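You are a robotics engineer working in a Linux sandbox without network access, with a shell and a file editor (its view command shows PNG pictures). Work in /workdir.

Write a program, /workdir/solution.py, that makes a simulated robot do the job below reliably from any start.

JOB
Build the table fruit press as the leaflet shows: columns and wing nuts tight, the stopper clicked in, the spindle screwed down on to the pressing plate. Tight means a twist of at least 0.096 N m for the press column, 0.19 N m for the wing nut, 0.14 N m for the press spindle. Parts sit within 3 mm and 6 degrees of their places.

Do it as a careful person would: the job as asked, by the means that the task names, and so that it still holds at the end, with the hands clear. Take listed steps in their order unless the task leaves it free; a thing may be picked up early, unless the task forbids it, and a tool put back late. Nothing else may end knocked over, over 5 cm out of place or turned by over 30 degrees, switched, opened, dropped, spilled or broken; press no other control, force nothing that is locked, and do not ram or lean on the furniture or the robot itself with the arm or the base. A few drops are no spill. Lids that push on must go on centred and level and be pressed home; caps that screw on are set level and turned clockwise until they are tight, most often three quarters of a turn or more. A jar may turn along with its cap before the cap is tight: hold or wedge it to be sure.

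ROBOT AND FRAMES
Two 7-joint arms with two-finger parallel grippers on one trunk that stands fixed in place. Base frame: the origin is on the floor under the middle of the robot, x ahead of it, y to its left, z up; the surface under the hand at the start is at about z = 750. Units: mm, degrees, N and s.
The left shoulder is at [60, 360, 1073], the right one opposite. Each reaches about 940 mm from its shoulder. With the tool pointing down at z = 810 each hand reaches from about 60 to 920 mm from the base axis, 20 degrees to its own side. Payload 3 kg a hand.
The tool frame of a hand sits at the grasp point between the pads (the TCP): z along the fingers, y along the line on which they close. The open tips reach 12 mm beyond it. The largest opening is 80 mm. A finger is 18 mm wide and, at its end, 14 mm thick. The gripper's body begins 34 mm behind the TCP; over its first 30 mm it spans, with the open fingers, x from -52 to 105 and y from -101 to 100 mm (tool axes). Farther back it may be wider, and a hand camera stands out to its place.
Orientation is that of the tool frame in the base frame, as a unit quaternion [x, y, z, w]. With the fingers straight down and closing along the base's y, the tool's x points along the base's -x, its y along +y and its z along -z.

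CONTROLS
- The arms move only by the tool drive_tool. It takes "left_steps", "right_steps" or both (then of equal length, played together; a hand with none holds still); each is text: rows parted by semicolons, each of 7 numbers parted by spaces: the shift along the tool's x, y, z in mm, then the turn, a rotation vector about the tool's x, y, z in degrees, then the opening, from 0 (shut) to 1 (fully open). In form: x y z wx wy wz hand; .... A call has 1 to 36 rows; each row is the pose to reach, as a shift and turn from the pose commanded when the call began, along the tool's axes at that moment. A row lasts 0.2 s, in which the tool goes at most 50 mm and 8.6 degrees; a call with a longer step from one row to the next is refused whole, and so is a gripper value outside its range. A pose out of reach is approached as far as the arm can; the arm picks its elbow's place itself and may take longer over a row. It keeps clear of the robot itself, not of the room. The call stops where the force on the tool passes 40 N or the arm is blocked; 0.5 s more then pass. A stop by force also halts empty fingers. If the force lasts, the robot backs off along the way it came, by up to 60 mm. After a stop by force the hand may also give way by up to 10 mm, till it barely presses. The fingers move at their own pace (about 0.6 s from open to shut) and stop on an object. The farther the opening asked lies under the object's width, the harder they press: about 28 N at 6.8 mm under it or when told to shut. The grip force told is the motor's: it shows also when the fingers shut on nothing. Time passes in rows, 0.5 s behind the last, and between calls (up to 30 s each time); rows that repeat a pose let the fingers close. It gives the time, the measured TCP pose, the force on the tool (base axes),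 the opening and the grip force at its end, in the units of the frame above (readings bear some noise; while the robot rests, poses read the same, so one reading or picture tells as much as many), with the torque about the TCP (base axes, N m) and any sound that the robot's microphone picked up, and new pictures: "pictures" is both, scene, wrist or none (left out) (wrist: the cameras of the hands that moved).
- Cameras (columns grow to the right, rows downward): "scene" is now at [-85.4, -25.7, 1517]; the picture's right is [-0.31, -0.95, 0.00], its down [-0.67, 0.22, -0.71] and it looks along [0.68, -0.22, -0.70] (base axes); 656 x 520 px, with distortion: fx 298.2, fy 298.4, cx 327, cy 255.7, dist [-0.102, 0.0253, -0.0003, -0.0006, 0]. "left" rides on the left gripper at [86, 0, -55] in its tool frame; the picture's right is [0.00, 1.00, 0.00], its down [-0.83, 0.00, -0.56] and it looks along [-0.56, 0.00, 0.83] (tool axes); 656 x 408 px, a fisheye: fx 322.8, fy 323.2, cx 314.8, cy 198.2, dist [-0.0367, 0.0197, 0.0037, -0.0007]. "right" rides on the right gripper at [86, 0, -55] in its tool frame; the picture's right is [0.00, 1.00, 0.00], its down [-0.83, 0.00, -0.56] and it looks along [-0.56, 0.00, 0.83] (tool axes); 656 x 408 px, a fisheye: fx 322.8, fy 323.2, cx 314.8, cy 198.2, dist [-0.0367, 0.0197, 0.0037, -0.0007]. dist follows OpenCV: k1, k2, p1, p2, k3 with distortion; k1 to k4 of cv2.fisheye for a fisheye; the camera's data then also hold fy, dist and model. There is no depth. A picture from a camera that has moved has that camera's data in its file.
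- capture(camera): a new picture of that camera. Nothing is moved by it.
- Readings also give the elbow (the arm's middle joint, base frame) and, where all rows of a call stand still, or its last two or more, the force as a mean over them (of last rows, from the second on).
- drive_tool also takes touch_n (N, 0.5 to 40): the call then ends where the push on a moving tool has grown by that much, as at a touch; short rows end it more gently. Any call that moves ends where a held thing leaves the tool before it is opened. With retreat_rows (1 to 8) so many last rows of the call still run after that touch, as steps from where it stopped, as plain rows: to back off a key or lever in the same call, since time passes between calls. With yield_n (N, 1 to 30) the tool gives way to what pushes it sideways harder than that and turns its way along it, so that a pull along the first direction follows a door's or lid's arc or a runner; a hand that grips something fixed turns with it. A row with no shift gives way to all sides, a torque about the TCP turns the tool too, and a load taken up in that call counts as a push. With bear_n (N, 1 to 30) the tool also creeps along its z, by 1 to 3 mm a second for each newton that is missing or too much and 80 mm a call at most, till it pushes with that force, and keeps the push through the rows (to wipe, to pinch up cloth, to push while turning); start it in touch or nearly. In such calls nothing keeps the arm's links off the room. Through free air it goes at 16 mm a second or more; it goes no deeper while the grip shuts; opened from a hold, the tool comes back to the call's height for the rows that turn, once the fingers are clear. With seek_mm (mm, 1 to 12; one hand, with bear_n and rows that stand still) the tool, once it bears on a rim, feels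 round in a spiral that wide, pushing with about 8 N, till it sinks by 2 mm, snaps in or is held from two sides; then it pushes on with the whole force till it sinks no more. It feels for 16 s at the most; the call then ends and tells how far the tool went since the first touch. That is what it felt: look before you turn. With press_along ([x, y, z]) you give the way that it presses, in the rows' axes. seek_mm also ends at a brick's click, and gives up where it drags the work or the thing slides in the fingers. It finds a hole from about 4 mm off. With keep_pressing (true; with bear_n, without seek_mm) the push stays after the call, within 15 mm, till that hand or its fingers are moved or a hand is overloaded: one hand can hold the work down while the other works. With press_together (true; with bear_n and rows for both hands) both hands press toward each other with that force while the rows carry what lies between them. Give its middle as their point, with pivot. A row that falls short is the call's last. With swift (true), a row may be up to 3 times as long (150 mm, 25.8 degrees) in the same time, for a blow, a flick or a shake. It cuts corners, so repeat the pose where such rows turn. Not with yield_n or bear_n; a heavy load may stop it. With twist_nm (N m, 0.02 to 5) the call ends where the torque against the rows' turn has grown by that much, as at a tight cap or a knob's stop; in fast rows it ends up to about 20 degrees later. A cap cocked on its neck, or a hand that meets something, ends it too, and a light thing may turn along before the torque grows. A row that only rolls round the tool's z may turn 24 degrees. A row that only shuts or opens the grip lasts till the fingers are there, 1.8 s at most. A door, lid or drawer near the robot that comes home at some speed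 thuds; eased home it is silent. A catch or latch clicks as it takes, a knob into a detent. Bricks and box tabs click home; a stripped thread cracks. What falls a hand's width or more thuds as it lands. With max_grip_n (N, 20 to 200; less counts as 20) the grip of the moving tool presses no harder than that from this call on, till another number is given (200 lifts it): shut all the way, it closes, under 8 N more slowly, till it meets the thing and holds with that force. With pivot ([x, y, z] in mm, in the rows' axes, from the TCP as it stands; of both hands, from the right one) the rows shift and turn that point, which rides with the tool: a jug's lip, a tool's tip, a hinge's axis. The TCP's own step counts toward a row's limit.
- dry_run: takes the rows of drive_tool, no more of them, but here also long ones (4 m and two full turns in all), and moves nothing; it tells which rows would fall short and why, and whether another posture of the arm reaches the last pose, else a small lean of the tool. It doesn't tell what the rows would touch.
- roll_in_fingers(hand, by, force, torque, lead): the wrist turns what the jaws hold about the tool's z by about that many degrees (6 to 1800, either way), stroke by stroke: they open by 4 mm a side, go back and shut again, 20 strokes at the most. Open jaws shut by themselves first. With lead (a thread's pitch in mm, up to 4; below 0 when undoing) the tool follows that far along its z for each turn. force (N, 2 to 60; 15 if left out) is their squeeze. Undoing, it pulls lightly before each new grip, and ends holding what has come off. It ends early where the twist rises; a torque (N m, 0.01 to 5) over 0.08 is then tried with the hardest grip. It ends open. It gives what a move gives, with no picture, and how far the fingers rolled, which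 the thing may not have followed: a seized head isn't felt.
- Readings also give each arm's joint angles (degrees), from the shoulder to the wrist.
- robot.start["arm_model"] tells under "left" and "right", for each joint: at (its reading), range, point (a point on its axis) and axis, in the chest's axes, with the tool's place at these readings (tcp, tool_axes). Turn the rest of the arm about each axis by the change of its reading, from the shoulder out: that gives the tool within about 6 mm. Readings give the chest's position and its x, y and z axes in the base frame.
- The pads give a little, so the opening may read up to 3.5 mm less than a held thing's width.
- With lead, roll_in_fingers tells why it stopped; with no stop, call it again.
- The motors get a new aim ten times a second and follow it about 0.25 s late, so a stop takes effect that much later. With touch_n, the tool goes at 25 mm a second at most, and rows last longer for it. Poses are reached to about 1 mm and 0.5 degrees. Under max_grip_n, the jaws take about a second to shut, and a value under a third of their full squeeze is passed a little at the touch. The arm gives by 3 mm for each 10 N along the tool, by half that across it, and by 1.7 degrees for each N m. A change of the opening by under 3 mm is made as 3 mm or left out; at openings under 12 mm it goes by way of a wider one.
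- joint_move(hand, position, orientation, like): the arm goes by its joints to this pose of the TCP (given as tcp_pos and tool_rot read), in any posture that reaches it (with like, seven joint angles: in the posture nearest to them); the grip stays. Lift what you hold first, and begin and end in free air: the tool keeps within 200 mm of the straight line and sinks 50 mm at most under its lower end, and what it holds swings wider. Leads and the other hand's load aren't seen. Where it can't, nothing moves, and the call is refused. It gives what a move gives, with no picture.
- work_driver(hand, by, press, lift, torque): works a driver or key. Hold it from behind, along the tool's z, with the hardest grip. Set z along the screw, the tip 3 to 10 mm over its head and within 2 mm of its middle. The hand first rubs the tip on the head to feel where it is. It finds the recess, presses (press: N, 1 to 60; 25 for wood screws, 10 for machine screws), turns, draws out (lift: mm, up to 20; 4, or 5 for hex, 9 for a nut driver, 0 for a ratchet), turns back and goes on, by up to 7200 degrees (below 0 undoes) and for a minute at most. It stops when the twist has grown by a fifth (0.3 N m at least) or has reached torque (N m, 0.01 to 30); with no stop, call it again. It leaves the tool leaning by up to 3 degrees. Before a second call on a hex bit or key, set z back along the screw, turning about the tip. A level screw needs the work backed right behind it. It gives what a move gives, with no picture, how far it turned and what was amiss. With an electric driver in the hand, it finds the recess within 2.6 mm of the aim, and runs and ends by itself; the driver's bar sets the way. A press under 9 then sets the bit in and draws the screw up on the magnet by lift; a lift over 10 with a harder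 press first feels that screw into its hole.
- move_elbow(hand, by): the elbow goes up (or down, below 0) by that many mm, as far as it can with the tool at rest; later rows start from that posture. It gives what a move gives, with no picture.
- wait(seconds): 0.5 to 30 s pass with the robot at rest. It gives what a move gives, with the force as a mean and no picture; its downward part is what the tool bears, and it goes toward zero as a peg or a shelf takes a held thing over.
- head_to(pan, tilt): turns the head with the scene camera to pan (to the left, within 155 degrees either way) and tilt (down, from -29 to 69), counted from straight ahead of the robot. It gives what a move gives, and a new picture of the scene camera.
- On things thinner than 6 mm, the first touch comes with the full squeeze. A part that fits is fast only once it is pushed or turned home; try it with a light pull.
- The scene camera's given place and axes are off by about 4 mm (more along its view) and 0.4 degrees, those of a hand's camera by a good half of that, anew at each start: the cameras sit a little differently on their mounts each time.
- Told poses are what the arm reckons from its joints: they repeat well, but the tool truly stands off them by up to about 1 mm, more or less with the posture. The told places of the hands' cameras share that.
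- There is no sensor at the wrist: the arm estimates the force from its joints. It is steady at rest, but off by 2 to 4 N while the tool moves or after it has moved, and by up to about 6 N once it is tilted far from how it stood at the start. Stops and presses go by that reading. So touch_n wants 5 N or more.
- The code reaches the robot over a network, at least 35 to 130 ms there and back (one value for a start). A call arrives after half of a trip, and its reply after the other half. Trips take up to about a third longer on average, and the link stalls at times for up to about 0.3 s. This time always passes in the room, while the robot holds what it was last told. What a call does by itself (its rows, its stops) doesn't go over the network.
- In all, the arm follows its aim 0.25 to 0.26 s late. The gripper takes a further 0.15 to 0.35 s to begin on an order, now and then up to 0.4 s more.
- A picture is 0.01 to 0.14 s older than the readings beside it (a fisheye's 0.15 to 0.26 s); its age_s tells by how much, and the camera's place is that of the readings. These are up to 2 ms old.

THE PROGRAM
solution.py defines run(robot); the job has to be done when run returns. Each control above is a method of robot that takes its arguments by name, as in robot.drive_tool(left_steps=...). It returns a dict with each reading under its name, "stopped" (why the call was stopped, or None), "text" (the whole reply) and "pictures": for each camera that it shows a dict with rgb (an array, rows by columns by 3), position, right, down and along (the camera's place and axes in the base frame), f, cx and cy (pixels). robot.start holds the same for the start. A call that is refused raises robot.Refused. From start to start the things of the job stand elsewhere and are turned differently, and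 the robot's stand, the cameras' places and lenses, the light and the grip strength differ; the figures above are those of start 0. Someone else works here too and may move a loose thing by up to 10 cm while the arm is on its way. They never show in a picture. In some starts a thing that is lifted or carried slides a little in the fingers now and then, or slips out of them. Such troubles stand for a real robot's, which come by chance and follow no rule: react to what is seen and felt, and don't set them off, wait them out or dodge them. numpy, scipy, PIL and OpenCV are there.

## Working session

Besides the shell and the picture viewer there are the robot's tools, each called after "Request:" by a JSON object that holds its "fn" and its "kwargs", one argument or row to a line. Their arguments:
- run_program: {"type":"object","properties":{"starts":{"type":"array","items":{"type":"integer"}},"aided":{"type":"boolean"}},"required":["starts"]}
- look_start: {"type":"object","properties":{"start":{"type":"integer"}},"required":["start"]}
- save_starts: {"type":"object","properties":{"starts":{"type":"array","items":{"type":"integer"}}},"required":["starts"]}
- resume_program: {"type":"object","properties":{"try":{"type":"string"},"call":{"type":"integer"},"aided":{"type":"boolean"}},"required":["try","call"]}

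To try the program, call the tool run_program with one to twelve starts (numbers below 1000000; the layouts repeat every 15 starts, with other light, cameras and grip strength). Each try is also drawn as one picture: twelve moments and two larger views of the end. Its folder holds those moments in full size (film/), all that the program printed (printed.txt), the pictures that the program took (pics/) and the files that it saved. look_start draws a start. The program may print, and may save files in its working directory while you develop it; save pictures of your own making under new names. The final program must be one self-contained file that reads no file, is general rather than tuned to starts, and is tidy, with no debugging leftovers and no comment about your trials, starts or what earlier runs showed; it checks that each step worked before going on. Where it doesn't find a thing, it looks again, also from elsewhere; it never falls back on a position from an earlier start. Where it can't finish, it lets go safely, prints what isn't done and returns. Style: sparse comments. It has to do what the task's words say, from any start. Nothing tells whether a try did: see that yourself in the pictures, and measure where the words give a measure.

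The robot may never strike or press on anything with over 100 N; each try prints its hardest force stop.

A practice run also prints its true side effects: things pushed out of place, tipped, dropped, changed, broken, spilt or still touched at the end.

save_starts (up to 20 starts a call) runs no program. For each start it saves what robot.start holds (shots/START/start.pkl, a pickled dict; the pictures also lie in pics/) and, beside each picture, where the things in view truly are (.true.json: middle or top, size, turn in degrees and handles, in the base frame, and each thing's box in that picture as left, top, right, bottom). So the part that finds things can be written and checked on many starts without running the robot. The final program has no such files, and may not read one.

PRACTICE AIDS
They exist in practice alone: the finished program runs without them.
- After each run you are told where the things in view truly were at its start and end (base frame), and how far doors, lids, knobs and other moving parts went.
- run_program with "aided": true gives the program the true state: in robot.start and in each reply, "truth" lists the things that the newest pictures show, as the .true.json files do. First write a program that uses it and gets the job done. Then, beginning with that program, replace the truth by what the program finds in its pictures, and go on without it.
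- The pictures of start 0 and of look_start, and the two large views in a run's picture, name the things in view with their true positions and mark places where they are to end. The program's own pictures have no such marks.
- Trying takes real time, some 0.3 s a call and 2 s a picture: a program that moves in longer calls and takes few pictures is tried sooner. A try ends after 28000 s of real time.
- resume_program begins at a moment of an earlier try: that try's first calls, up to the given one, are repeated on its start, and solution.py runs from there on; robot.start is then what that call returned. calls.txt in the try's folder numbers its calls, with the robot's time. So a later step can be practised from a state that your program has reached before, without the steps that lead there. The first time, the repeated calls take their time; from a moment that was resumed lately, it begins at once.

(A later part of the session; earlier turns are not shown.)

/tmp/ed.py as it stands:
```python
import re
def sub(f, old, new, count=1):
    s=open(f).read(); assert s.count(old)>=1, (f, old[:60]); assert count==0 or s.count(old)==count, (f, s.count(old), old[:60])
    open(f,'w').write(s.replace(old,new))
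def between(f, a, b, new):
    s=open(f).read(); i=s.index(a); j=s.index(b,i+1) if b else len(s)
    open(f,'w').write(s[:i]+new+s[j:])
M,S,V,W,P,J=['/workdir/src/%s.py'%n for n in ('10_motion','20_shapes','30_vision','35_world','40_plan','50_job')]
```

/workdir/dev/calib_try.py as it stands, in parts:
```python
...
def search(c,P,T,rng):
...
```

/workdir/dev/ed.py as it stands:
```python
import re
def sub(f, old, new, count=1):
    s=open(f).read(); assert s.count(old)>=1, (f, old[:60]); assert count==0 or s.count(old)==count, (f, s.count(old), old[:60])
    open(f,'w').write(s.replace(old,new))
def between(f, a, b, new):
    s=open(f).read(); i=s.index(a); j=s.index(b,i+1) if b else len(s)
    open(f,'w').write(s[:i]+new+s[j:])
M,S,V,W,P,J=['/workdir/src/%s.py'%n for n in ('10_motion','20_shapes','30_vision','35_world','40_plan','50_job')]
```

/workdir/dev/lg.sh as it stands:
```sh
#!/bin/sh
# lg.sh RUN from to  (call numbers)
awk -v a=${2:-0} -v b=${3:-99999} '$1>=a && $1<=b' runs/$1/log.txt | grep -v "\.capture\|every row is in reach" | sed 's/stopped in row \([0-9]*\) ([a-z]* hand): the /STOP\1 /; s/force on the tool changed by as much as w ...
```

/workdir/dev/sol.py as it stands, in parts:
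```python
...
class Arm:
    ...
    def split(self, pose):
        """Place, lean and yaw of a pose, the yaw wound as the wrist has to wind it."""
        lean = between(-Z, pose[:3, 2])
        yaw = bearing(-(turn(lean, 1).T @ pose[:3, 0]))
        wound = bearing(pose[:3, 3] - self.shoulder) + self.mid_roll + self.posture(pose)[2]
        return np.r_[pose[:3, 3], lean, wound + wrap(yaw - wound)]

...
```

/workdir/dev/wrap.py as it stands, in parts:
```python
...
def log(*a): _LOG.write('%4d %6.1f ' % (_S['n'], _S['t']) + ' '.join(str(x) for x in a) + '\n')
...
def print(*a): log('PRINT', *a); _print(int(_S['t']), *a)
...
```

```bash
cd /workdir; cp -r src src_ctx7a; for r in runs/014_*; do echo $r $(grep " real " $r/log.txt | tail -1) unwinds $(grep -c unwind $r/log.txt); done; sh dev/lg.sh 014_start15 | sed -n '/> mount nut/,/> mount spindle/p' | cut -c1-140 | head -90
```

```text
runs/014_start15 270 459.7 real 2225 cpu 48 MB 191 unwinds 0
runs/014_start16 468 513.0 real 2015 cpu 111 MB 313 unwinds 0
runs/014_start17 377 427.7 real 1818 cpu 87 MB 192 unwinds 0
runs/014_start19 406 487.4 real 2054 cpu 96 MB 204 unwinds 0
runs/014_start20 426 510.3 real 2073 cpu 96 MB 203 unwinds 0
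runs/014_start22 465 519.7 real 2071 cpu 91 MB 195 unwinds 0
runs/014_start23 299 514.0 real 2453 cpu 39 MB 193 unwinds 0
runs/014_start25 288 434.6 real 2235 cpu 82 MB 202 unwinds 0
runs/014_start26 406 506.5 real 1880 cpu 138 MB 216 unwinds 0
runs/014_start27 326 422.2 real 1925 cpu 56 MB 191 unwinds 0
runs/014_start28 448 508.5 real 2170 cpu 94 MB 199 unwinds 0
runs/014_start29 450 514.3 real 2012 cpu 130 MB 195 unwinds 2
 190 317.3 > mount nut
 190 317.3 > find nut
 192 320.9 .r travel/go n12 [693 -601 881.6] L0 Y60 g80.0 F [1 -1 -1] T-0.04 q [-18, 14, -89] 
 195 323.4 .r travel/go n8 [687.2 -559.2 882.1] L0 Y-45 g80.0 F [2 -1 -0] T0.01 q [-36, 28, 9] 
 196 323.4 EV38 find NUT 0.36 [705.5 -578.7 761.4] t0.0 y-90 
 196 323.4 > plan nut
 197 323.4 LEG right c0.2 [705.5 -578.7 775.1] L0 Y90 -> seat[630.6 -316.5 932.8] L0 Y45 grip[0 0 13.7] w16.1 short0
 197 323.4 > pick nut
 199 327.5 .r travel/go n13 [705.4 -578.5 810.2] L0 Y90 g27.8 F [1 -1 -2] T0.02 q [-12, 12, -115] 
 200 327.5 EV39 fit:pick NUT 0.00 [705.7 -578.5 761.4] t0.0 y-90 d[0.2 0.2 0 ] r[0 0 0.2] 
 200 327.5 agreement 0.39
 201 328.6 .r pick/lower_round n1 [705.6 -578.2 799 ] L0 Y90 g27.8 F [1 0 0] T-0.12 q [-11, 12, -115] 
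 202 330.4 .r lower_round/feel n6 [705.7 -579 775.3] L0 Y90 g27.8 F [1 0 1] T-0.16 q [-10, 12, -115] 
 203 331.9 .r pick/fingers n2 [705.7 -578.9 775.3] L0 Y90 g15.9 F [2 0 1] T-0.17 q [-10, 12, -115] 
 204 331.9 EV40 imprint NUT 66.00 [705.7 -578.5 761.4] t0.1 y-90 d[0 0 0] r[0 0 0] 
 205 333.0 .r transfer/pick n2 [705.4 -578.8 799.4] L0 Y90 g15.9 F [0 -1 -2] T0.00 q [-11, 11, -115] 
 206 334.1 .r advance/transfer n2 [705.5 -578.9 799.3] L0 Y90 g15.9 F [0 -1 -2] T0.01 q [-11, 11, -115] 
 207 334.1 EV41 lifted NUT 0.00 [705.5 -578.5 785.4] t0.1 y-90 d[0 0 0] r[0 0 0] 
 207 334.1 > put
 209 338.2 .r travel/go n16 [630.1 -316.8 948.8] L0 Y46 g15.9 F [2 0 -1] T0.05 q [-13, 4, -43] 
 210 338.2 EV42 fit:see_load BASE 0.00 [629.3 -211.4 761.4] t0.0 y0 d[-0.5 0.1 0 ] r[0 0 -0.3] 
 210 338.2 EV43 see_load NUT 0.10 [630.5 -316.3 935.2] t0.2 y-134 d[0.1 0.1 0.3] r[0 0 -0] 
 210 338.2 > enter
 211 339.3 .r enter/align n1 [629 -316.3 940.8] L0 Y45 g15.9 F [2 0 -1] T-0.10 q [-13, 4, -43] 
 212 340.7 .r enter/feel n4 [628.9 -316.5 933.1] L0 Y45 g15.9 F [1 -2 1] T0.02 q [-13, 4, -43] STOP4 touch
 212 340.7 < enter True left 0.1
 212 340.7 > screw nut
 213 342.6 .r screw/stroke n6 [628.7 -315 932.6] L0 Y-40 g15.9 F [0 4 -0] T0.03 q [-21, 8, 39] 
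 214 344.5 .r screw/fingers n2 [628.7 -314.8 932.6] L0 Y-40 g44.9 F [2 0 0] T0.03 q [-21, 8, 39] 
 215 345.5 .r screw/fingers n2 [628.7 -314.8 932.6] L0 Y-40 g44.9 F [2 0 0] T0.04 q [-21, 8, 39] 
 216 347.8 .r screw/wind_back n8 [629.4 -317.8 933.2] L0 Y140 g44.9 F [2 0 -1] T-0.10 q [1, 0, -135] 
 217 351.8 .r screw/stroke n13 [628.6 -315.3 932.9] L0 Y-41 g15.9 F [-3 6 2] T-0.02 q [-20, 7, 40] 
 218 353.7 .r screw/fingers n2 [628.5 -315.2 932.9] L0 Y-41 g44.9 F [1 0 -0] T-0.08 q [-20, 7, 40] 
 219 354.7 .r screw/fingers n2 [628.5 -315.2 932.9] L0 Y-41 g44.9 F [1 0 -0] T-0.10 q [-20, 7, 40] 
 220 357.0 .r screw/wind_back n8 [630.3 -318.3 932.2] L0 Y140 g44.9 F [2 -1 0] T-0.04 q [2, -1, -134] 
 221 360.8 .r screw/stroke n13 [628 -314.4 931.5] L0 Y-41 g15.9 F [-5 7 0] T-0.16 q [-19, 7, 40] 
 221 360.8 PRINT nut: the hand was stopped while it turned
 222 362.7 .r free_hand/fingers n2 [628 -314.2 931.5] L0 Y-41 g29.9 F [2 -1 -1] T-0.12 q [-19, 7, 40] 
 223 364.1 .r free_hand/back_off n4 [630.6 -318.4 966 ] L0 Y-41 g29.9 F [1 -1 -0] T-0.06 q [-19, 5, 40] 
 223 364.1 > confirm nut
 224 364.1 EV44 inspect NUT 0.50 [629.4 -316.7 918.3] t0.4 y137 d[-0.2 -0.3 0 ] r[0.4 0 -2.1] 
 224 364.1 < confirm True 
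 224 364.1 > screw_on nut
 226 366.6 .r travel/go n7 [629.4 -315.9 954.4] L0 Y-43 g44.9 F [1 -1 0] T0.05 q [-19, 5, 44] 
 227 368.2 .r screw_on/feel n5 [629 -316.7 932.7] L0 Y-43 g44.9 F [2 -1 0] T0.09 q [-19, 6, 43] 
 227 368.2 > screw nut
 228 369.2 .r screw/fingers n2 [629.1 -316.6 932.8] L0 Y-43 g44.9 F [2 -1 0] T0.09 q [-19, 6, 43] 
 229 371.5 .r screw/wind_back n8 [629.8 -316.6 932 ] L0 Y137 g44.9 F [1 0 -0] T-0.11 q [3, -1, -131] 
 230 375.9 .r screw/stroke n13 [628.8 -315.2 931.5] L0 Y-41 g15.9 F [-1 2 -1] T0.09 q [-18, 6, 41] 
 231 377.3 .r screw/fingers n2 [629.6 -316.7 931.5] L0 Y-41 g44.9 F [0 0 1] T0.05 q [-18, 6, 40] 
 232 378.4 .r screw/fingers n2 [629.7 -316.7 931.6] L0 Y-41 g44.9 F [0 0 1] T0.05 q [-18, 6, 40] 
 233 380.6 .r screw/wind_back n8 [629.2 -316.2 931.5] L0 Y140 g44.9 F [1 0 -1] T0.07 q [4, -2, -133] 
 234 384.4 .r screw/stroke n13 [629.4 -315.7 931 ] L0 Y-41 g15.9 F [-2 2 -1] T0.00 q [-17, 6, 40] 
 235 385.9 .r screw/fingers n2 [630.1 -317.2 931 ] L0 Y-41 g44.9 F [0 0 -0] T0.01 q [-17, 6, 40] 
 236 386.9 .r screw/fingers n2 [630.1 -317.1 931 ] L0 Y-41 g44.9 F [0 0 0] T0.01 q [-17, 6, 40] 
 237 389.2 .r screw/wind_back n8 [629.2 -316.4 931.5] L1 Y140 g44.9 F [2 -1 -1] T0.00 q [2, -1, -134] 
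 238 392.9 .r screw/stroke n13 [629.7 -315.9 930.6] L0 Y-40 g15.9 F [1 -1 1] T-0.04 q [-16, 6, 40] 
 239 394.3 .r screw/fingers n2 [629.7 -315.9 930.6] L0 Y-40 g44.9 F [1 -1 0] T-0.03 q [-16, 6, 40] 
 240 395.4 .r screw/fingers n2 [629.7 -315.9 930.6] L0 Y-40 g44.9 F [1 -1 1] T-0.03 q [-16, 6, 40] 
 241 397.6 .r screw/wind_back n8 [629.9 -316.6 930.9] L0 Y140 g44.9 F [0 0 -2] T0.03 q [3, -1, -133] 
 242 401.2 .r screw/stroke n13 [629 -315.5 930.2] L0 Y-41 g15.9 F [-2 2 -2] T-0.12 q [-18, 6, 40] 
 243 402.7 .r screw/fingers n2 [629.6 -316.5 930.1] L0 Y-40 g44.9 F [1 0 -1] T-0.05 q [-18, 6, 40] 
 244 403.7 .r screw/fingers n2 [629.6 -316.5 930.2] L0 Y-40 g44.9 F [1 0 -1] T-0.04 q [-18, 6, 40] 
 245 405.9 .r screw/wind_back n8 [629.5 -316.1 929.7] L0 Y140 g44.9 F [1 -1 -1] T-0.12 q [4, -2, -133] 
 246 410.4 .r screw/stroke n13 [629.2 -315.7 929.4] L0 Y-41 g15.9 F [2 3 0] T0.02 q [-17, 6, 40] 
 247 411.8 .r screw/fingers n2 [629.2 -316.1 929.4] L0 Y-41 g44.9 F [2 0 0] T0.00 q [-17, 6, 40] 
 248 412.9 .r screw/fingers n2 [629.2 -316.1 929.4] L0 Y-41 g44.9 F [2 0 0] T0.00 q [-17, 6, 40] 
 249 415.1 .r screw/wind_back n8 [629.7 -316.3 929.9] L0 Y140 g44.9 F [1 0 -1] T-0.02 q [2, -1, -134] 
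 250 419.0 .r screw/stroke n13 [629.4 -315.5 929.1] L0 Y-41 g15.9 F [-1 2 -1] T-0.08 q [-19, 7, 40] 
 251 420.6 .r screw/fingers n2 [629.7 -316.9 928.9] L0 Y-41 g44.9 F [2 1 -0] T0.00 q [-19, 7, 40] 
 252 421.6 .r screw/fingers n2 [629.7 -316.8 928.9] L0 Y-41 g44.9 F [2 1 -0] T0.00 q [-19, 7, 40] 
 253 423.9 .r screw/wind_back n8 [629.7 -316.8 929 ] L0 Y140 g44.9 F [2 0 -0] T-0.13 q [4, -1, -134] 
 254 427.9 .r screw/stroke n13 [629.1 -315.4 928.2] L0 Y-41 g15.9 F [-2 3 -1] T-0.07 q [-18, 6, 40] 
 255 429.4 .r screw/fingers n2 [629.9 -316.5 928.2] L0 Y-40 g44.9 F [1 0 -1] T-0.04 q [-18, 6, 40] 
 256 430.4 .r screw/fingers n2 [629.9 -316.5 928.2] L0 Y-40 g44.9 F [1 0 -1] T-0.03 q [-18, 6, 40] 
 257 432.7 .r screw/wind_back n8 [629.6 -315.4 928.6] L0 Y140 g44.9 F [1 -1 -1] T-0.16 q [2, -1, -134] 
 258 437.0 .r screw/stroke n13 [629.2 -315.5 928.1] L0 Y-41 g15.9 F [2 3 -0] T-0.11 q [-17, 6, 40] 
 259 438.4 .r screw/fingers n2 [629.4 -316.2 928.1] L0 Y-41 g44.9 F [1 0 -0] T-0.19 q [-17, 6, 40] 
 260 439.4 .r screw/fingers n2 [629.3 -316.2 928 ] L0 Y-41 g44.9 F [2 0 -0] T-0.19 q [-17, 6, 40] 
 261 441.7 .r screw/wind_back n8 [629.5 -317 927.7] L0 Y140 g44.9 F [0 -1 -1] T-0.05 q [3, -1, -133] 
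 262 446.5 .r screw/stroke n17 [629.3 -315.4 927 ] L0 Y-41 g15.9 F [-1 3 -0] T-0.03 q [-18, 7, 40] 
 263 448.4 .r screw/fingers n2 [629.2 -315.4 927 ] L0 Y-41 g44.9 F [2 0 -0] T-0.07 q [-19, 6, 40] 
 264 449.4 .r screw/fingers n2 [629.2 -315.4 927 ] L0 Y-41 g44.9 F [1 0 -0] T-0.06 q [-19, 6, 40] 
 265 451.6 .r screw/wind_back n8 [629.8 -317.1 927.4] L0 Y140 g44.9 F [1 0 -0] T0.07 q [4, -2, -134] 
 266 455.6 .r screw/stroke n17 [629.4 -315.9 927.3] L0 Y9 g15.4 F [1 0 -1] T0.12 q [-12, 4, -7] STOP13 twist
 267 456.8 .r screw/stroke n3 [629.2 -315.9 927.3] L0 Y4 g15.7 F [2 -1 -1] T0.77 q [-12, 4, -2] 
 268 458.3 .r screw/fingers n2 [629.2 -315.9 927.3] L0 Y2 g44.7 F [1 0 -1] T0.14 q [-12, 4, -1] 
 269 459.7 .r screw/back_off n4 [629.4 -316 962.7] L0 Y2 g44.7 F [0 0 -1] T-0.07 q [-13, 3, 0] 
 269 459.7 > confirm nut
 270 459.7 EV45 inspect NUT 0.40 [629.6 -316.7 912 ] t0.6 y-142 d[0 -0.3 -1 ] r[0.2 -0.5 35.1] 
```

```bash
cd /workdir; sh dev/lg.sh 014_start23 | sed -n '/> mount column/,/> mount plate/p' | grep -v "fingers n2.*g25\|EV.*imprint\|lifted" | cut -c1-130 | sed -n '22,120p'
```

```text
 71 90.6 < enter True left -0.0
 71 90.6 > screw column
 72 92.8 .r screw/stroke n8 [630.2 -214.5 898.5] L0 Y-86 g15.2 F [1 3 -1] T-0.17 q [-52, 34, 77] 
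 75 98.2 .r screw/wind_back n13 [630.3 -216.2 898.7] L0 Y205 g25.3 F [2 -1 0] T-0.20 q [-4, 2, -191] 
 76 103.0 .r screw/stroke n18 [630.5 -215 898 ] L0 Y-86 g15.4 F [0 0 0] T-0.16 q [-52, 34, 77] 
 79 108.4 .r screw/wind_back n13 [629.9 -216.5 897.6] L0 Y205 g25.4 F [1 -1 0] T-0.27 q [-4, 2, -192] 
 80 117.8 .r screw/stroke n24 [630.4 -215.9 896.4] L0 Y-86 g15.4 F [3 0 0] T-0.11 q [-52, 34, 77] 
 83 123.2 .r screw/wind_back n13 [629.4 -215.2 896.4] L0 Y205 g25.4 F [1 0 -1] T-0.09 q [-2, 1, -191] 
 84 129.0 .r screw/stroke n24 [630.3 -216 895.1] L0 Y-86 g15.2 F [1 1 -1] T-0.07 q [-51, 34, 77] 
 87 134.2 .r screw/wind_back n13 [629.8 -215.8 895.4] L0 Y205 g25.3 F [3 0 0] T-0.11 q [-2, 1, -191] 
 88 141.3 .r screw/stroke n24 [630.1 -215.7 895.2] L0 Y-86 g15.2 F [6 0 -0] T-0.06 q [-51, 34, 77] 
 91 146.6 .r screw/wind_back n13 [630.1 -216.3 895.3] L0 Y205 g25.3 F [2 0 -1] T-0.07 q [-3, 1, -191] 
 92 154.3 .r screw/stroke n24 [630 -215.9 895.3] L0 Y-86 g15.4 F [3 1 1] T-0.10 q [-50, 33, 77] 
 95 159.6 .r screw/wind_back n13 [630.2 -216.6 894.7] L0 Y205 g25.3 F [1 -2 -0] T-0.10 q [-3, 2, -191] 
 96 166.9 .r screw/stroke n24 [630.3 -215.8 894.7] L0 Y-86 g15.4 F [2 -1 1] T-0.08 q [-51, 34, 77] 
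 99 172.2 .r screw/wind_back n13 [630.1 -216.8 895.1] L0 Y205 g25.3 F [2 0 -0] T-0.17 q [-1, 1, -191] 
 100 181.5 .r screw/stroke n24 [630 -216.2 895.2] L0 Y-86 g15.2 F [4 3 -1] T-0.13 q [-50, 34, 77] 
 102 184.2 .r screw/back_off n4 [629.9 -216.1 929.4] L0 Y-86 g25.3 F [1 0 0] T-0.10 q [-53, 29, 80] 
 103 185.4 .r back_off/raise_elbow n1 [630 -216.6 929.5] L0 Y-86 g25.3 F [1 -1 0] T-0.12 q [-37, 17, 88] 
 103 185.4 PRINT column: it does not get tight
 105 187.8 .r free_hand/back_off n4 [629.5 -215.8 964.3] L0 Y-86 g25.3 F [0 -2 -1] T-0.04 q [-38, 14, 90] 
 105 187.8 > confirm column
 106 187.8 EV17 inspect COLUMN 0.48 [629.8 -216 797.6] t0.6 y-86 d[-0.1 -0.1 0.1] r[0.6 -0.1 -0.1] | est-true [-0.3 -1.7 -0.9] til
 106 187.8 < confirm True 
 106 187.8 > screw_on column
 108 189.6 .r travel/go n5 [629.6 -215.9 916.8] L0 Y-71 g25.3 F [2 -1 0] T-0.12 q [-33, 16, 73] 
 109 191.1 .r screw_on/feel n5 [629.5 -215.6 894.6] L0 Y-71 g25.3 F [0 -1 2] T-0.01 q [-32, 18, 72] 
 109 191.1 > screw column
 111 195.0 .r screw/wind_back n12 [630 -215.2 895.6] L0 Y205 g25.3 F [2 -1 -0] T-0.07 q [11, -6, -186] 
 112 202.4 .r screw/stroke n24 [629.9 -215.6 895.6] L0 Y-86 g15.4 F [1 -1 -1] T-0.11 q [-33, 19, 86] 
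 115 207.8 .r screw/wind_back n13 [630.1 -215.9 894.1] L0 Y205 g25.3 F [0 0 1] T-0.10 q [11, -6, -186] 
 116 216.8 .r screw/stroke n24 [630.3 -215.5 894.3] L0 Y-86 g15.2 F [2 -2 -1] T-0.09 q [-34, 20, 86] 
 119 222.2 .r screw/wind_back n13 [630.2 -215.5 894.6] L0 Y204 g25.3 F [2 -2 1] T-0.16 q [12, -7, -185] 
 120 231.1 .r screw/stroke n24 [630.3 -216.5 894.9] L0 Y-86 g15.4 F [2 0 -0] T-0.06 q [-33, 19, 87] 
 123 236.4 .r screw/wind_back n13 [630 -216.5 894.6] L0 Y204 g25.3 F [0 -1 -1] T-0.16 q [12, -7, -185] 
 124 246.1 .r screw/stroke n24 [630.2 -216.1 895.3] L0 Y-86 g15.2 F [1 -1 -0] T-0.15 q [-34, 20, 86] 
 126 248.8 .r screw/back_off n4 [630.1 -216.3 930.2] L0 Y-86 g25.3 F [1 0 -0] T-0.15 q [-36, 16, 88] 
 126 248.8 PRINT column: it does not get tight
 128 251.1 .r free_hand/back_off n4 [629.2 -215.9 964.7] L0 Y-86 g25.3 F [0 0 -1] T-0.18 q [-37, 13, 91] 
 128 251.1 > confirm column
 129 251.1 EV18 inspect COLUMN 0.42 [629.7 -216 798 ] t0.7 y-101 d[-0.2 -0.1 0.5] r[0.7 -0.2 -0.2] | est-true [-0.6 -1.8 -0.5] til
 129 251.1 < confirm True 
 129 251.1 > screw_on column
 131 252.9 .r travel/go n5 [629.6 -215.8 916.9] L0 Y-71 g25.3 F [2 0 1] T-0.21 q [-32, 16, 74] 
 132 254.4 .r screw_on/feel n5 [629.7 -215.3 895.1] L0 Y-71 g25.3 F [0 -1 1] T-0.08 q [-32, 19, 72] 
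 132 254.4 > screw column
 134 258.3 .r screw/wind_back n12 [630.1 -216.4 895.4] L0 Y205 g25.3 F [1 0 -0] T-0.08 q [11, -6, -186] 
 135 265.3 .r screw/stroke n24 [630.3 -215.6 895.2] L0 Y-86 g15.2 F [2 0 -1] T-0.09 q [-35, 21, 85] 
 138 270.7 .r screw/wind_back n13 [630 -215.9 894.6] L0 Y205 g25.3 F [0 0 -0] T-0.21 q [11, -6, -186] 
 139 274.1 .r screw/stroke n24 [630 -215.4 894.3] L0 Y147 g15.2 F [1 -1 -1] T-0.01 q [3, -2, -131] STOP8 twist
 140 275.2 .r screw/stroke n3 [630.1 -215.5 894.3] L0 Y140 g15.4 F [0 0 -1] T0.06 q [2, -1, -124] 
 142 277.9 .r screw/back_off n4 [629.9 -215.3 929.3] L0 Y140 g25.4 F [1 0 -0] T-0.14 q [2, -1, -124] 
 142 277.9 > confirm column
 143 277.9 EV19 inspect COLUMN 0.33 [629.8 -216 797.9] t0.5 y110 d[-0.2 -0.1 0.3] r[0.4 0.4 0 ] | est-true [0.1 -1.4 -0.6] tilt 0
 143 277.9 < confirm True 
 143 277.9 real 1291 cpu 35 MB 193
 143 277.9 > mount column
 143 277.9 > plan column
 144 277.9 LEG right c0.2 [679.7 -300.3 859 ] L0 Y60 -> seat[628.7 -5.9 899 ] L0 Y75 grip[0 0 97] w15.7 short0
 144 277.9 > pick column
 146 281.0 .r travel/go n11 [679.1 -300.9 893.6] L0 Y60 g28.5 F [1 -1 0] T-0.22 q [-9, 5, -58] 
 147 281.0 EV20 fit:pick COLUMN 0.00 [680.4 -301.1 762 ] t0.5 y0 d[0.8 -0.8 0 ] r[-0.6 0 0.1] | est-true [0.5 -0.5 0.5] tilt 0
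 147 281.0 agreement 0.34
 148 281.9 .r pick/lower_round n1 [679.9 -299.6 882.8] L1 Y60 g28.5 F [1 -2 1] T-0.11 q [-9, 5, -57] 
 149 283.7 .r lower_round/feel n6 [680.9 -300.7 858.7] L0 Y60 g28.5 F [2 -2 1] T-0.12 q [-8, 6, -58] 
 150 284.9 .r pick/fingers n2 [680.9 -300.4 859.9] L1 Y60 g15.5 F [2 -1 2] T-0.11 q [-8, 5, -58] 
 152 285.9 .r transfer/pick n2 [680.6 -300.6 882.5] L1 Y60 g15.5 F [2 -1 -2] T-0.03 q [-9, 5, -57] 
 153 286.9 .r advance/transfer n2 [680.6 -300.8 883.6] L0 Y60 g15.5 F [0 -1 -2] T-0.03 q [-9, 5, -57] 
 154 286.9 > put
 156 291.1 .r travel/go n18 [629.1 -5.8 919.1] L0 Y75 g15.5 F [0 -1 -2] T-0.07 q [0, 0, -43] 
 157 291.1 EV23 fit:see_load BASE 0.00 [630.5 -111.2 762 ] t0.0 y0 d[1.2 -0.3 0 ] r[0 0 0.1] 
 157 291.1 EV24 see_load COLUMN 0.24 [628.8 -6 821.1] t0.2 y75 d[-0.1 -0.4 -0.1] r[-0.2 0 0 ] | est-true [0 -0.9 -0.4] tilt 1
 157 291.1 > enter
 158 292.0 .r enter/align n1 [631 -6.8 912.7] L0 Y75 g15.5 F [0 -1 -0] T-0.03 q [0, 0, -43] 
 159 292.7 .r enter/align n1 [629.3 -5.6 912.9] L0 Y75 g15.5 F [2 -1 -1] T-0.06 q [0, 0, -43] 
 160 294.3 .r enter/feel n5 [629.5 -5.2 899.8] L0 Y75 g15.5 F [2 -2 0] T-0.06 q [0, 0, -43] STOP5 touch
 160 294.3 < enter True left -0.1
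 160 294.3 > screw column
 161 296.5 .r screw/stroke n8 [629.6 -5.5 899.2] L0 Y-69 g15.5 F [2 0 1] T-0.11 q [-24, 17, 89] 
 164 301.9 .r screw/wind_back n13 [629.8 -6 898.8] L0 Y222 g25.4 F [0 0 1] T-0.14 q [26, -19, -178] 
 165 306.3 .r screw/stroke n18 [629.5 -5.6 897.5] L0 Y-68 g15.2 F [-1 1 0] T-0.12 q [-24, 17, 89] 
 168 311.7 .r screw/wind_back n13 [629.2 -6.7 897.6] L0 Y222 g25.3 F [0 -1 -0] T0.00 q [27, -20, -178] 
 169 317.5 .r screw/stroke n24 [629.9 -6.1 896.9] L0 Y-68 g15.4 F [1 3 2] T-0.11 q [-24, 17, 89] 
 172 323.0 .r screw/wind_back n13 [629 -6.2 895.9] L0 Y222 g25.3 F [0 -1 0] T-0.10 q [27, -20, -177] 
 173 328.8 .r screw/stroke n24 [630 -6.1 895.6] L0 Y-68 g15.5 F [0 -1 2] T-0.15 q [-24, 17, 89] 
 176 334.2 .r screw/wind_back n13 [629.1 -5.6 894.7] L0 Y222 g25.4 F [2 -2 0] T-0.01 q [26, -20, -178] 
 177 340.2 .r screw/stroke n24 [629.7 -6.2 894.9] L0 Y-68 g15.4 F [1 2 -1] T0.03 q [-24, 18, 89] 
 179 342.9 .r screw/back_off n4 [629.6 -6.6 929.5] L0 Y-68 g25.4 F [0 0 -1] T-0.09 q [-25, 16, 90] 
 179 342.9 > confirm column
 180 342.9 EV25 inspect COLUMN 0.34 [629.1 -6.4 798.4] t0.3 y-69 d[-0.6 -0.2 0.9] r[0.2 -0.1 -0.4] | est-true [0 -1.6 -0.1] tilt 0
 180 342.9 < confirm True 
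 180 342.9 real 1637 cpu 36 MB 193
 180 342.9 > mount plate
```

```bash
cd /workdir; cat > dev/tw.py <<'EOF'
import sys,re
for r in sys.argv[1:]:
    L=[l for l in open('/workdir/runs/%s/log.txt'%r)]; out=''
    for a,b in zip(L,L[1:]):
        if '> screw ' in a: out+='\n  '+a.split()[-1]+': '
        if 'screw/stroke' in a and 'screw/fingers' in b:
            t=[float(re.search(r' T(-?[\d.]+)',x).group(1)) for x in (a,b)]; out+='%+.2f%s '%(t[0]-t[1],'!' if ' n3 ' in a else '')
    print(r,out)
EOF
python3 dev/tw.py 014_start15 014_start23 014_start25; grep -m3 -o "gripper_force[^,]*," runs/014_start23/calls.txt; sed -n 72,74p runs/014_start23/calls.txt | cut -c1-300; grep -h "roll\|tighten" runs/013_start3/log.txt runs/013_start8/log.txt| cut -c1-250 | head
```

```text
014_start15 
  column: -0.02 -0.02 -0.08 -0.05 +0.19! 
  column: -0.01 +0.01 +0.05 -0.02 +0.09 +0.14 +0.12 +0.18 
  nut: +0.00 +0.06 
  nut: +0.04 -0.01 -0.01 -0.07 +0.02 -0.08 -0.03 +0.08 +0.04 +0.63! 
014_start23 
  column: -0.02 +0.00 -0.02 +0.00 +0.00 -0.01 -0.03 -0.04 
  column: -0.03 +0.02 +0.02 -0.02 
  column: -0.02 +0.19! 
  column: -0.01 -0.03 -0.02 +0.01 +0.18 
  nut: -0.05 -0.03 -0.04 +0.02 +0.01 +0.00 +0.02 +0.03 -0.04 +0.05 +0.00 +0.00 +0.42! 
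014_start25 
  column: -0.04 -0.01 +0.00 +0.06 +0.22! 
  column: -0.21 -0.05 +0.06 -0.01 +0.18! 
  nut: -0.01 +0.00 -0.08 +0.00 +0.13 
  nut: -0.13 +0.04 -0.11 +0.03 
  nut: -0.02 +0.04 +0.51! 
72 92.8 s drive_tool
73 94.1 s drive_tool
74 95.1 s drive_tool
  63  129.6   .r <genexpr>/tighten n1 [630.  -54.6 894.5] L0 Y-46 g25.3 F [-1. -1. -1.] T-0.11 q [-38, 28, 56] the twist at the wrist rose to the torque asked for  252.0
  93  223.7   .r <genexpr>/tighten n1 [ 630.  -264.8  894.1] L0 Y64 g25.4 F [ 0. -1.  1.] T-0.08 q [6, -2, -53]   500.0
  94  259.5   .r <genexpr>/tighten n1 [ 630.  -264.8  893.7] L0 Y-75 g25.8 F [-0. -1.  1.] T-0.04 q [-20, 11, 77]   500.0
 101  312.3   .r <genexpr>/tighten n1 [ 630.3 -264.8  894. ] L0 Y-33 g25.4 F [-2. -0.  1.] T-0.02 q [-12, 6, 38]   500.0
 102  357.5   .r <genexpr>/tighten n1 [ 629.6 -264.8  893.5] L0 Y7 g25.4 F [-0. -1.  1.] T0.01 q [-8, 4, 0]   500.0
  63  138.9   .r <genexpr>/tighten n1 [ 629.6 -215.5  895.3] L0 Y-79 g25.6 F [-0.  1. -0.] T0.10 q [-17, 9, 86]   500.0
  64  184.4   .r <genexpr>/tighten n1 [ 629.  -215.9  896.2] L0 Y-39 g25.6 F [ 0. -1.  1.] T0.14 q [-13, 7, 48]   500.0
  72  241.4   .r <genexpr>/tighten n1 [ 629.7 -215.4  894.8] L0 Y10 g25.6 F [-1.  0. -1.] T0.02 q [-7, 3, 1]   500.0
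  73  290.6   .r <genexpr>/tighten n1 [ 629.9 -215.7  894.7] L0 Y48 g25.6 F [0. 0. 0.] T0.11 q [-9, 5, -37]   500.0
  80  336.8   .r <genexpr>/tighten n1 [ 629.2 -215.4  895.8] L0 Y-103 g25.6 F [-0.  1.  0.] T-0.08 q [-19, 10, 110]   500.0
```

```bash
cd /workdir; sh dev/lg.sh 014_start25 | sed -n '/> mount bar/,/> screw nut/p' | cut -c1-150 | head -75
```

```text
 159 244.0 > mount bar
 159 244.0 > plan bar
 160 244.0 LEG right c0.3 [781 -59.6 787.7] L0 Y90 -> seat[632.4 -60 910.7] L0 Y90 grip[0 0 16] w30.0 short0
 160 244.0 > pick bar
 162 247.6 .r travel/go n10 [781 -59.1 822.4] L0 Y90 g42.3 F [0 0 1] T0.16 q [23, -23, -58] 
 163 247.6 EV32 fit:pick BAR 0.00 [781.2 -59.7 771.7] t1.3 y0 d[0.2 0 0 ] r[-1.1 0.6 -0.1] | est-true [1.3 0.5 -0.3] tilt 0
 163 247.6 agreement 0.38
 164 248.6 .r pick/lower_round n1 [781.3 -59 813.3] L1 Y90 g42.3 F [0 -1 1] T-0.03 q [22, -24, -58] 
 165 250.4 .r lower_round/feel n6 [781.5 -59.3 786.1] L1 Y90 g42.3 F [-1 -1 0] T0.12 q [22, -24, -58] 
 166 252.2 .r pick/fingers n2 [781.6 -59.2 785.9] L1 Y90 g29.7 F [0 -1 0] T0.04 q [22, -24, -58] 
 167 252.2 EV33 imprint BAR 119.00 [781.5 -59.7 771.7] t1.2 y0 d[0 0 0] r[0 0 0] | est-true [0.6 -0.5 -0.3] tilt 0
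 168 253.3 .r transfer/pick n2 [781 -59.5 809.4] L1 Y90 g29.7 F [1 -1 -4] T-0.01 q [22, -24, -58] 
 169 254.3 .r advance/transfer n2 [781.2 -59.5 809.8] L1 Y90 g29.7 F [0 -1 -3] T0.00 q [22, -24, -58] 
 170 254.3 EV34 lifted BAR 0.00 [781 -60 795.6] t1.3 y0 d[0 0 0] r[0 0 0] | est-true [0.2 0.2 -0.4] tilt 0
 170 254.3 > put
 172 255.9 .r travel/go n13 [781.6 -59.4 915.1] L1 Y90 g0.0 F [0 -1 0] T0.01 q [23, -21, -59] STOP3 held thing left the tool; the commanded pose is no
 172 255.9 PRINT bar: it left the fingers
 173 257.1 .r free_hand/fingers n2 [781.6 -59.2 914.9] L1 Y90 g14.0 F [0 -1 -0] T-0.02 q [23, -21, -59] 
 174 258.5 .r free_hand/back_off n4 [781.7 -58.8 950 ] L1 Y90 g14.0 F [0 0 0] T0.12 q [23, -21, -60] 
 174 258.5 > find bar
 176 260.2 .r travel/go n5 [781.8 -86.5 887.1] L0 Y90 g80.1 F [0 0 0] T0.01 q [23, -21, -60] 
 179 262.6 .r travel/go n8 [755.6 -52.2 887.5] L0 Y-15 g80.1 F [-1 0 1] T0.14 q [6, -5, 41] 
 180 262.6 EV35 find BAR 0.59 [785.2 -59.6 772.9] t4.5 y0 | est-true [2.3 0.4 0.9] tilt 0
 180 262.6 > plan bar
 181 262.6 LEG right c0.4 [783.8 -59.6 790.9] L5 Y90 -> seat[632.4 -60 912.7] L0 Y90 grip[0 0 18] w30.0 short2
 181 262.6 > pick bar
 183 266.5 .r travel/go n10 [781.1 -59.5 825.2] L5 Y91 g42.0 F [1 -1 -0] T0.18 q [21, -25, -56] 
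 184 266.5 EV36 fit:pick BAR 0.00 [784.3 -60 772.9] t4.5 y1 d[-0.9 -0.4 0 ] r[0 0 0.4] | est-true [1.5 0 0.9] tilt 0
 184 266.5 agreement 0.31
 185 267.5 .r pick/lower_round n1 [781.1 -60.4 814.8] L5 Y91 g42.0 F [0 0 1] T0.12 q [21, -25, -56] 
 186 269.4 .r lower_round/feel n6 [782.2 -59.5 791.1] L4 Y91 g42.0 F [-1 0 1] T0.22 q [20, -25, -57] 
 187 270.8 .r pick/fingers n2 [783.2 -59.7 791.2] L4 Y91 g30.1 F [-1 0 1] T0.13 q [20, -25, -57] 
 188 270.8 EV37 imprint BAR 106.00 [784.6 -60 772.9] t4.5 y1 d[0 0 0] r[0 0 0] | est-true [-0.2 0 0.9] tilt 1
 189 272.1 .r transfer/pick n2 [782.3 -59.7 814.6] L4 Y91 g30.1 F [0 1 -3] T0.08 q [21, -25, -57] 
 190 273.1 .r advance/transfer n2 [782.5 -59.8 814.4] L4 Y91 g30.1 F [0 1 -4] T0.08 q [21, -25, -57] 
 191 273.1 EV38 lifted BAR 0.00 [783.9 -60.1 796.1] t4.5 y1 d[0 0 0] r[0 0 0] | est-true [0.1 -0.1 1.1] tilt 2
 191 273.1 > put
 193 276.5 .r travel/go n13 [632 -59.4 952.9] L0 Y90 g30.1 F [0 0 -3] T0.20 q [28, -15, -52] 
 194 276.5 EV39 fit:see_load BASE 0.00 [632.2 -60.3 761.7] t0.0 y1 d[-0.2 -0.4 0 ] r[0 0 0.3] 
 194 276.5 EV40 see_load BAR 0.24 [632 -59.7 934.7] t0.2 y0 d[0 0.1 0.1] r[0 0 -0] | est-true [0 0.3 0.7] tilt 2
 194 276.5 > enter
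 195 277.5 .r enter/align n1 [631.9 -60.2 946.1] L0 Y90 g30.1 F [0 0 -2] T0.03 q [28, -16, -52] 
 196 279.8 .r enter/feel n9 [632.1 -59.4 918.4] L0 Y90 g29.7 F [-3 -2 -4] T-0.13 q [29, -18, -51] STOP9 touch
 197 281.2 .r enter/feel n3 [632.1 -59.6 915.8] L0 Y90 g29.7 F [-2 0 -1] T-0.14 q [29, -18, -51] STOP3 touch
 197 281.2 < enter True left 2.7
 198 282.6 .r let_go/fingers n2 [632.3 -60.6 915.1] L0 Y91 g42.0 F [0 0 1] T0.14 q [28, -18, -51] 
 199 284.0 .r let_go/back_off n4 [632.2 -60.1 950.1] L0 Y91 g42.0 F [0 0 -0] T0.29 q [30, -16, -52] 
 199 284.0 > confirm bar
 200 284.0 EV41 inspect BAR 0.33 [632.6 -59.9 894.7] t1.8 y0 d[0.5 0.4 -0.1] r[-0.8 1.7 -0.4] | est-true [0.9 0.3 -1.3] tilt 0
 200 284.0 < confirm True 
 200 284.0 real 1420 cpu 80 MB 201
 200 284.0 > mount nut
 200 284.0 > find nut
 202 287.0 .r travel/go n10 [645 -428.2 881.4] L0 Y60 g79.8 F [0 0 0] T0.07 q [15, -9, -60] 
 205 289.4 .r travel/go n8 [638.9 -386.7 881.7] L0 Y-45 g79.8 F [1 -1 0] T0.00 q [-1, 0, 41] 
 206 289.4 EV42 find NUT 0.42 [658.4 -405.5 761.7] t0.0 y92 
 206 289.4 > plan nut
 207 289.4 LEG right c0.2 [658.4 -405.5 775.4] L0 Y92 -> seat[633.2 -165.3 933.1] L0 Y61 grip[0 0 13.7] w16.1 short0
 207 289.4 > pick nut
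 209 293.3 .r travel/go n13 [658.8 -405.8 810.1] L0 Y92 g27.6 F [-1 -1 0] T0.09 q [18, -18, -84] 
 210 293.3 EV43 fit:pick NUT 0.00 [658.4 -405.5 761.7] t0.0 y92 d[0 0 -0] r[0 0 -0.1] 
 210 293.3 agreement 0.37
 211 294.3 .r pick/lower_round n1 [657.9 -405.8 799.4] L0 Y92 g27.6 F [1 1 -0] T0.30 q [17, -18, -84] 
 212 296.1 .r lower_round/feel n6 [659 -405.6 775.7] L0 Y92 g27.6 F [0 0 1] T0.21 q [16, -20, -83] 
 213 297.5 .r pick/fingers n2 [658.9 -405.7 775.5] L0 Y92 g15.7 F [0 0 1] T0.21 q [16, -20, -83] 
 214 297.5 EV44 imprint NUT 53.00 [658.9 -405.5 761.7] t0.2 y92 d[0 0 0] r[0 0 0] 
 215 298.6 .r transfer/pick n2 [658.5 -405.5 799.9] L0 Y92 g15.7 F [0 -1 0] T-0.02 q [17, -18, -84] 
 216 299.6 .r advance/transfer n2 [658.7 -405.5 799.7] L0 Y92 g15.7 F [0 -1 -0] T-0.04 q [17, -18, -84] 
 217 299.6 EV45 lifted NUT 0.00 [658.7 -405.3 785.9] t0.2 y92 d[0 0 0] r[0 0 0] 
 217 299.6 > put
 219 303.4 .r travel/go n15 [633.3 -165.1 948.5] L0 Y61 g15.7 F [0 0 1] T0.21 q [25, -10, -34] 
 220 303.4 EV46 fit:see_load BASE 0.00 [632 -60.4 761.7] t0.0 y0 d[-0.2 -0.1 0 ] r[0 0 -0.4] 
 220 303.4 EV47 see_load NUT 0.21 [633.5 -164.6 935 ] t0.3 y61 d[0.1 0.2 0.3] r[0.1 0 0 ] 
 220 303.4 > enter
 221 304.4 .r enter/align n1 [631.9 -165.6 941.3] L0 Y60 g15.7 F [-1 0 0] T0.12 q [25, -11, -33] 
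```

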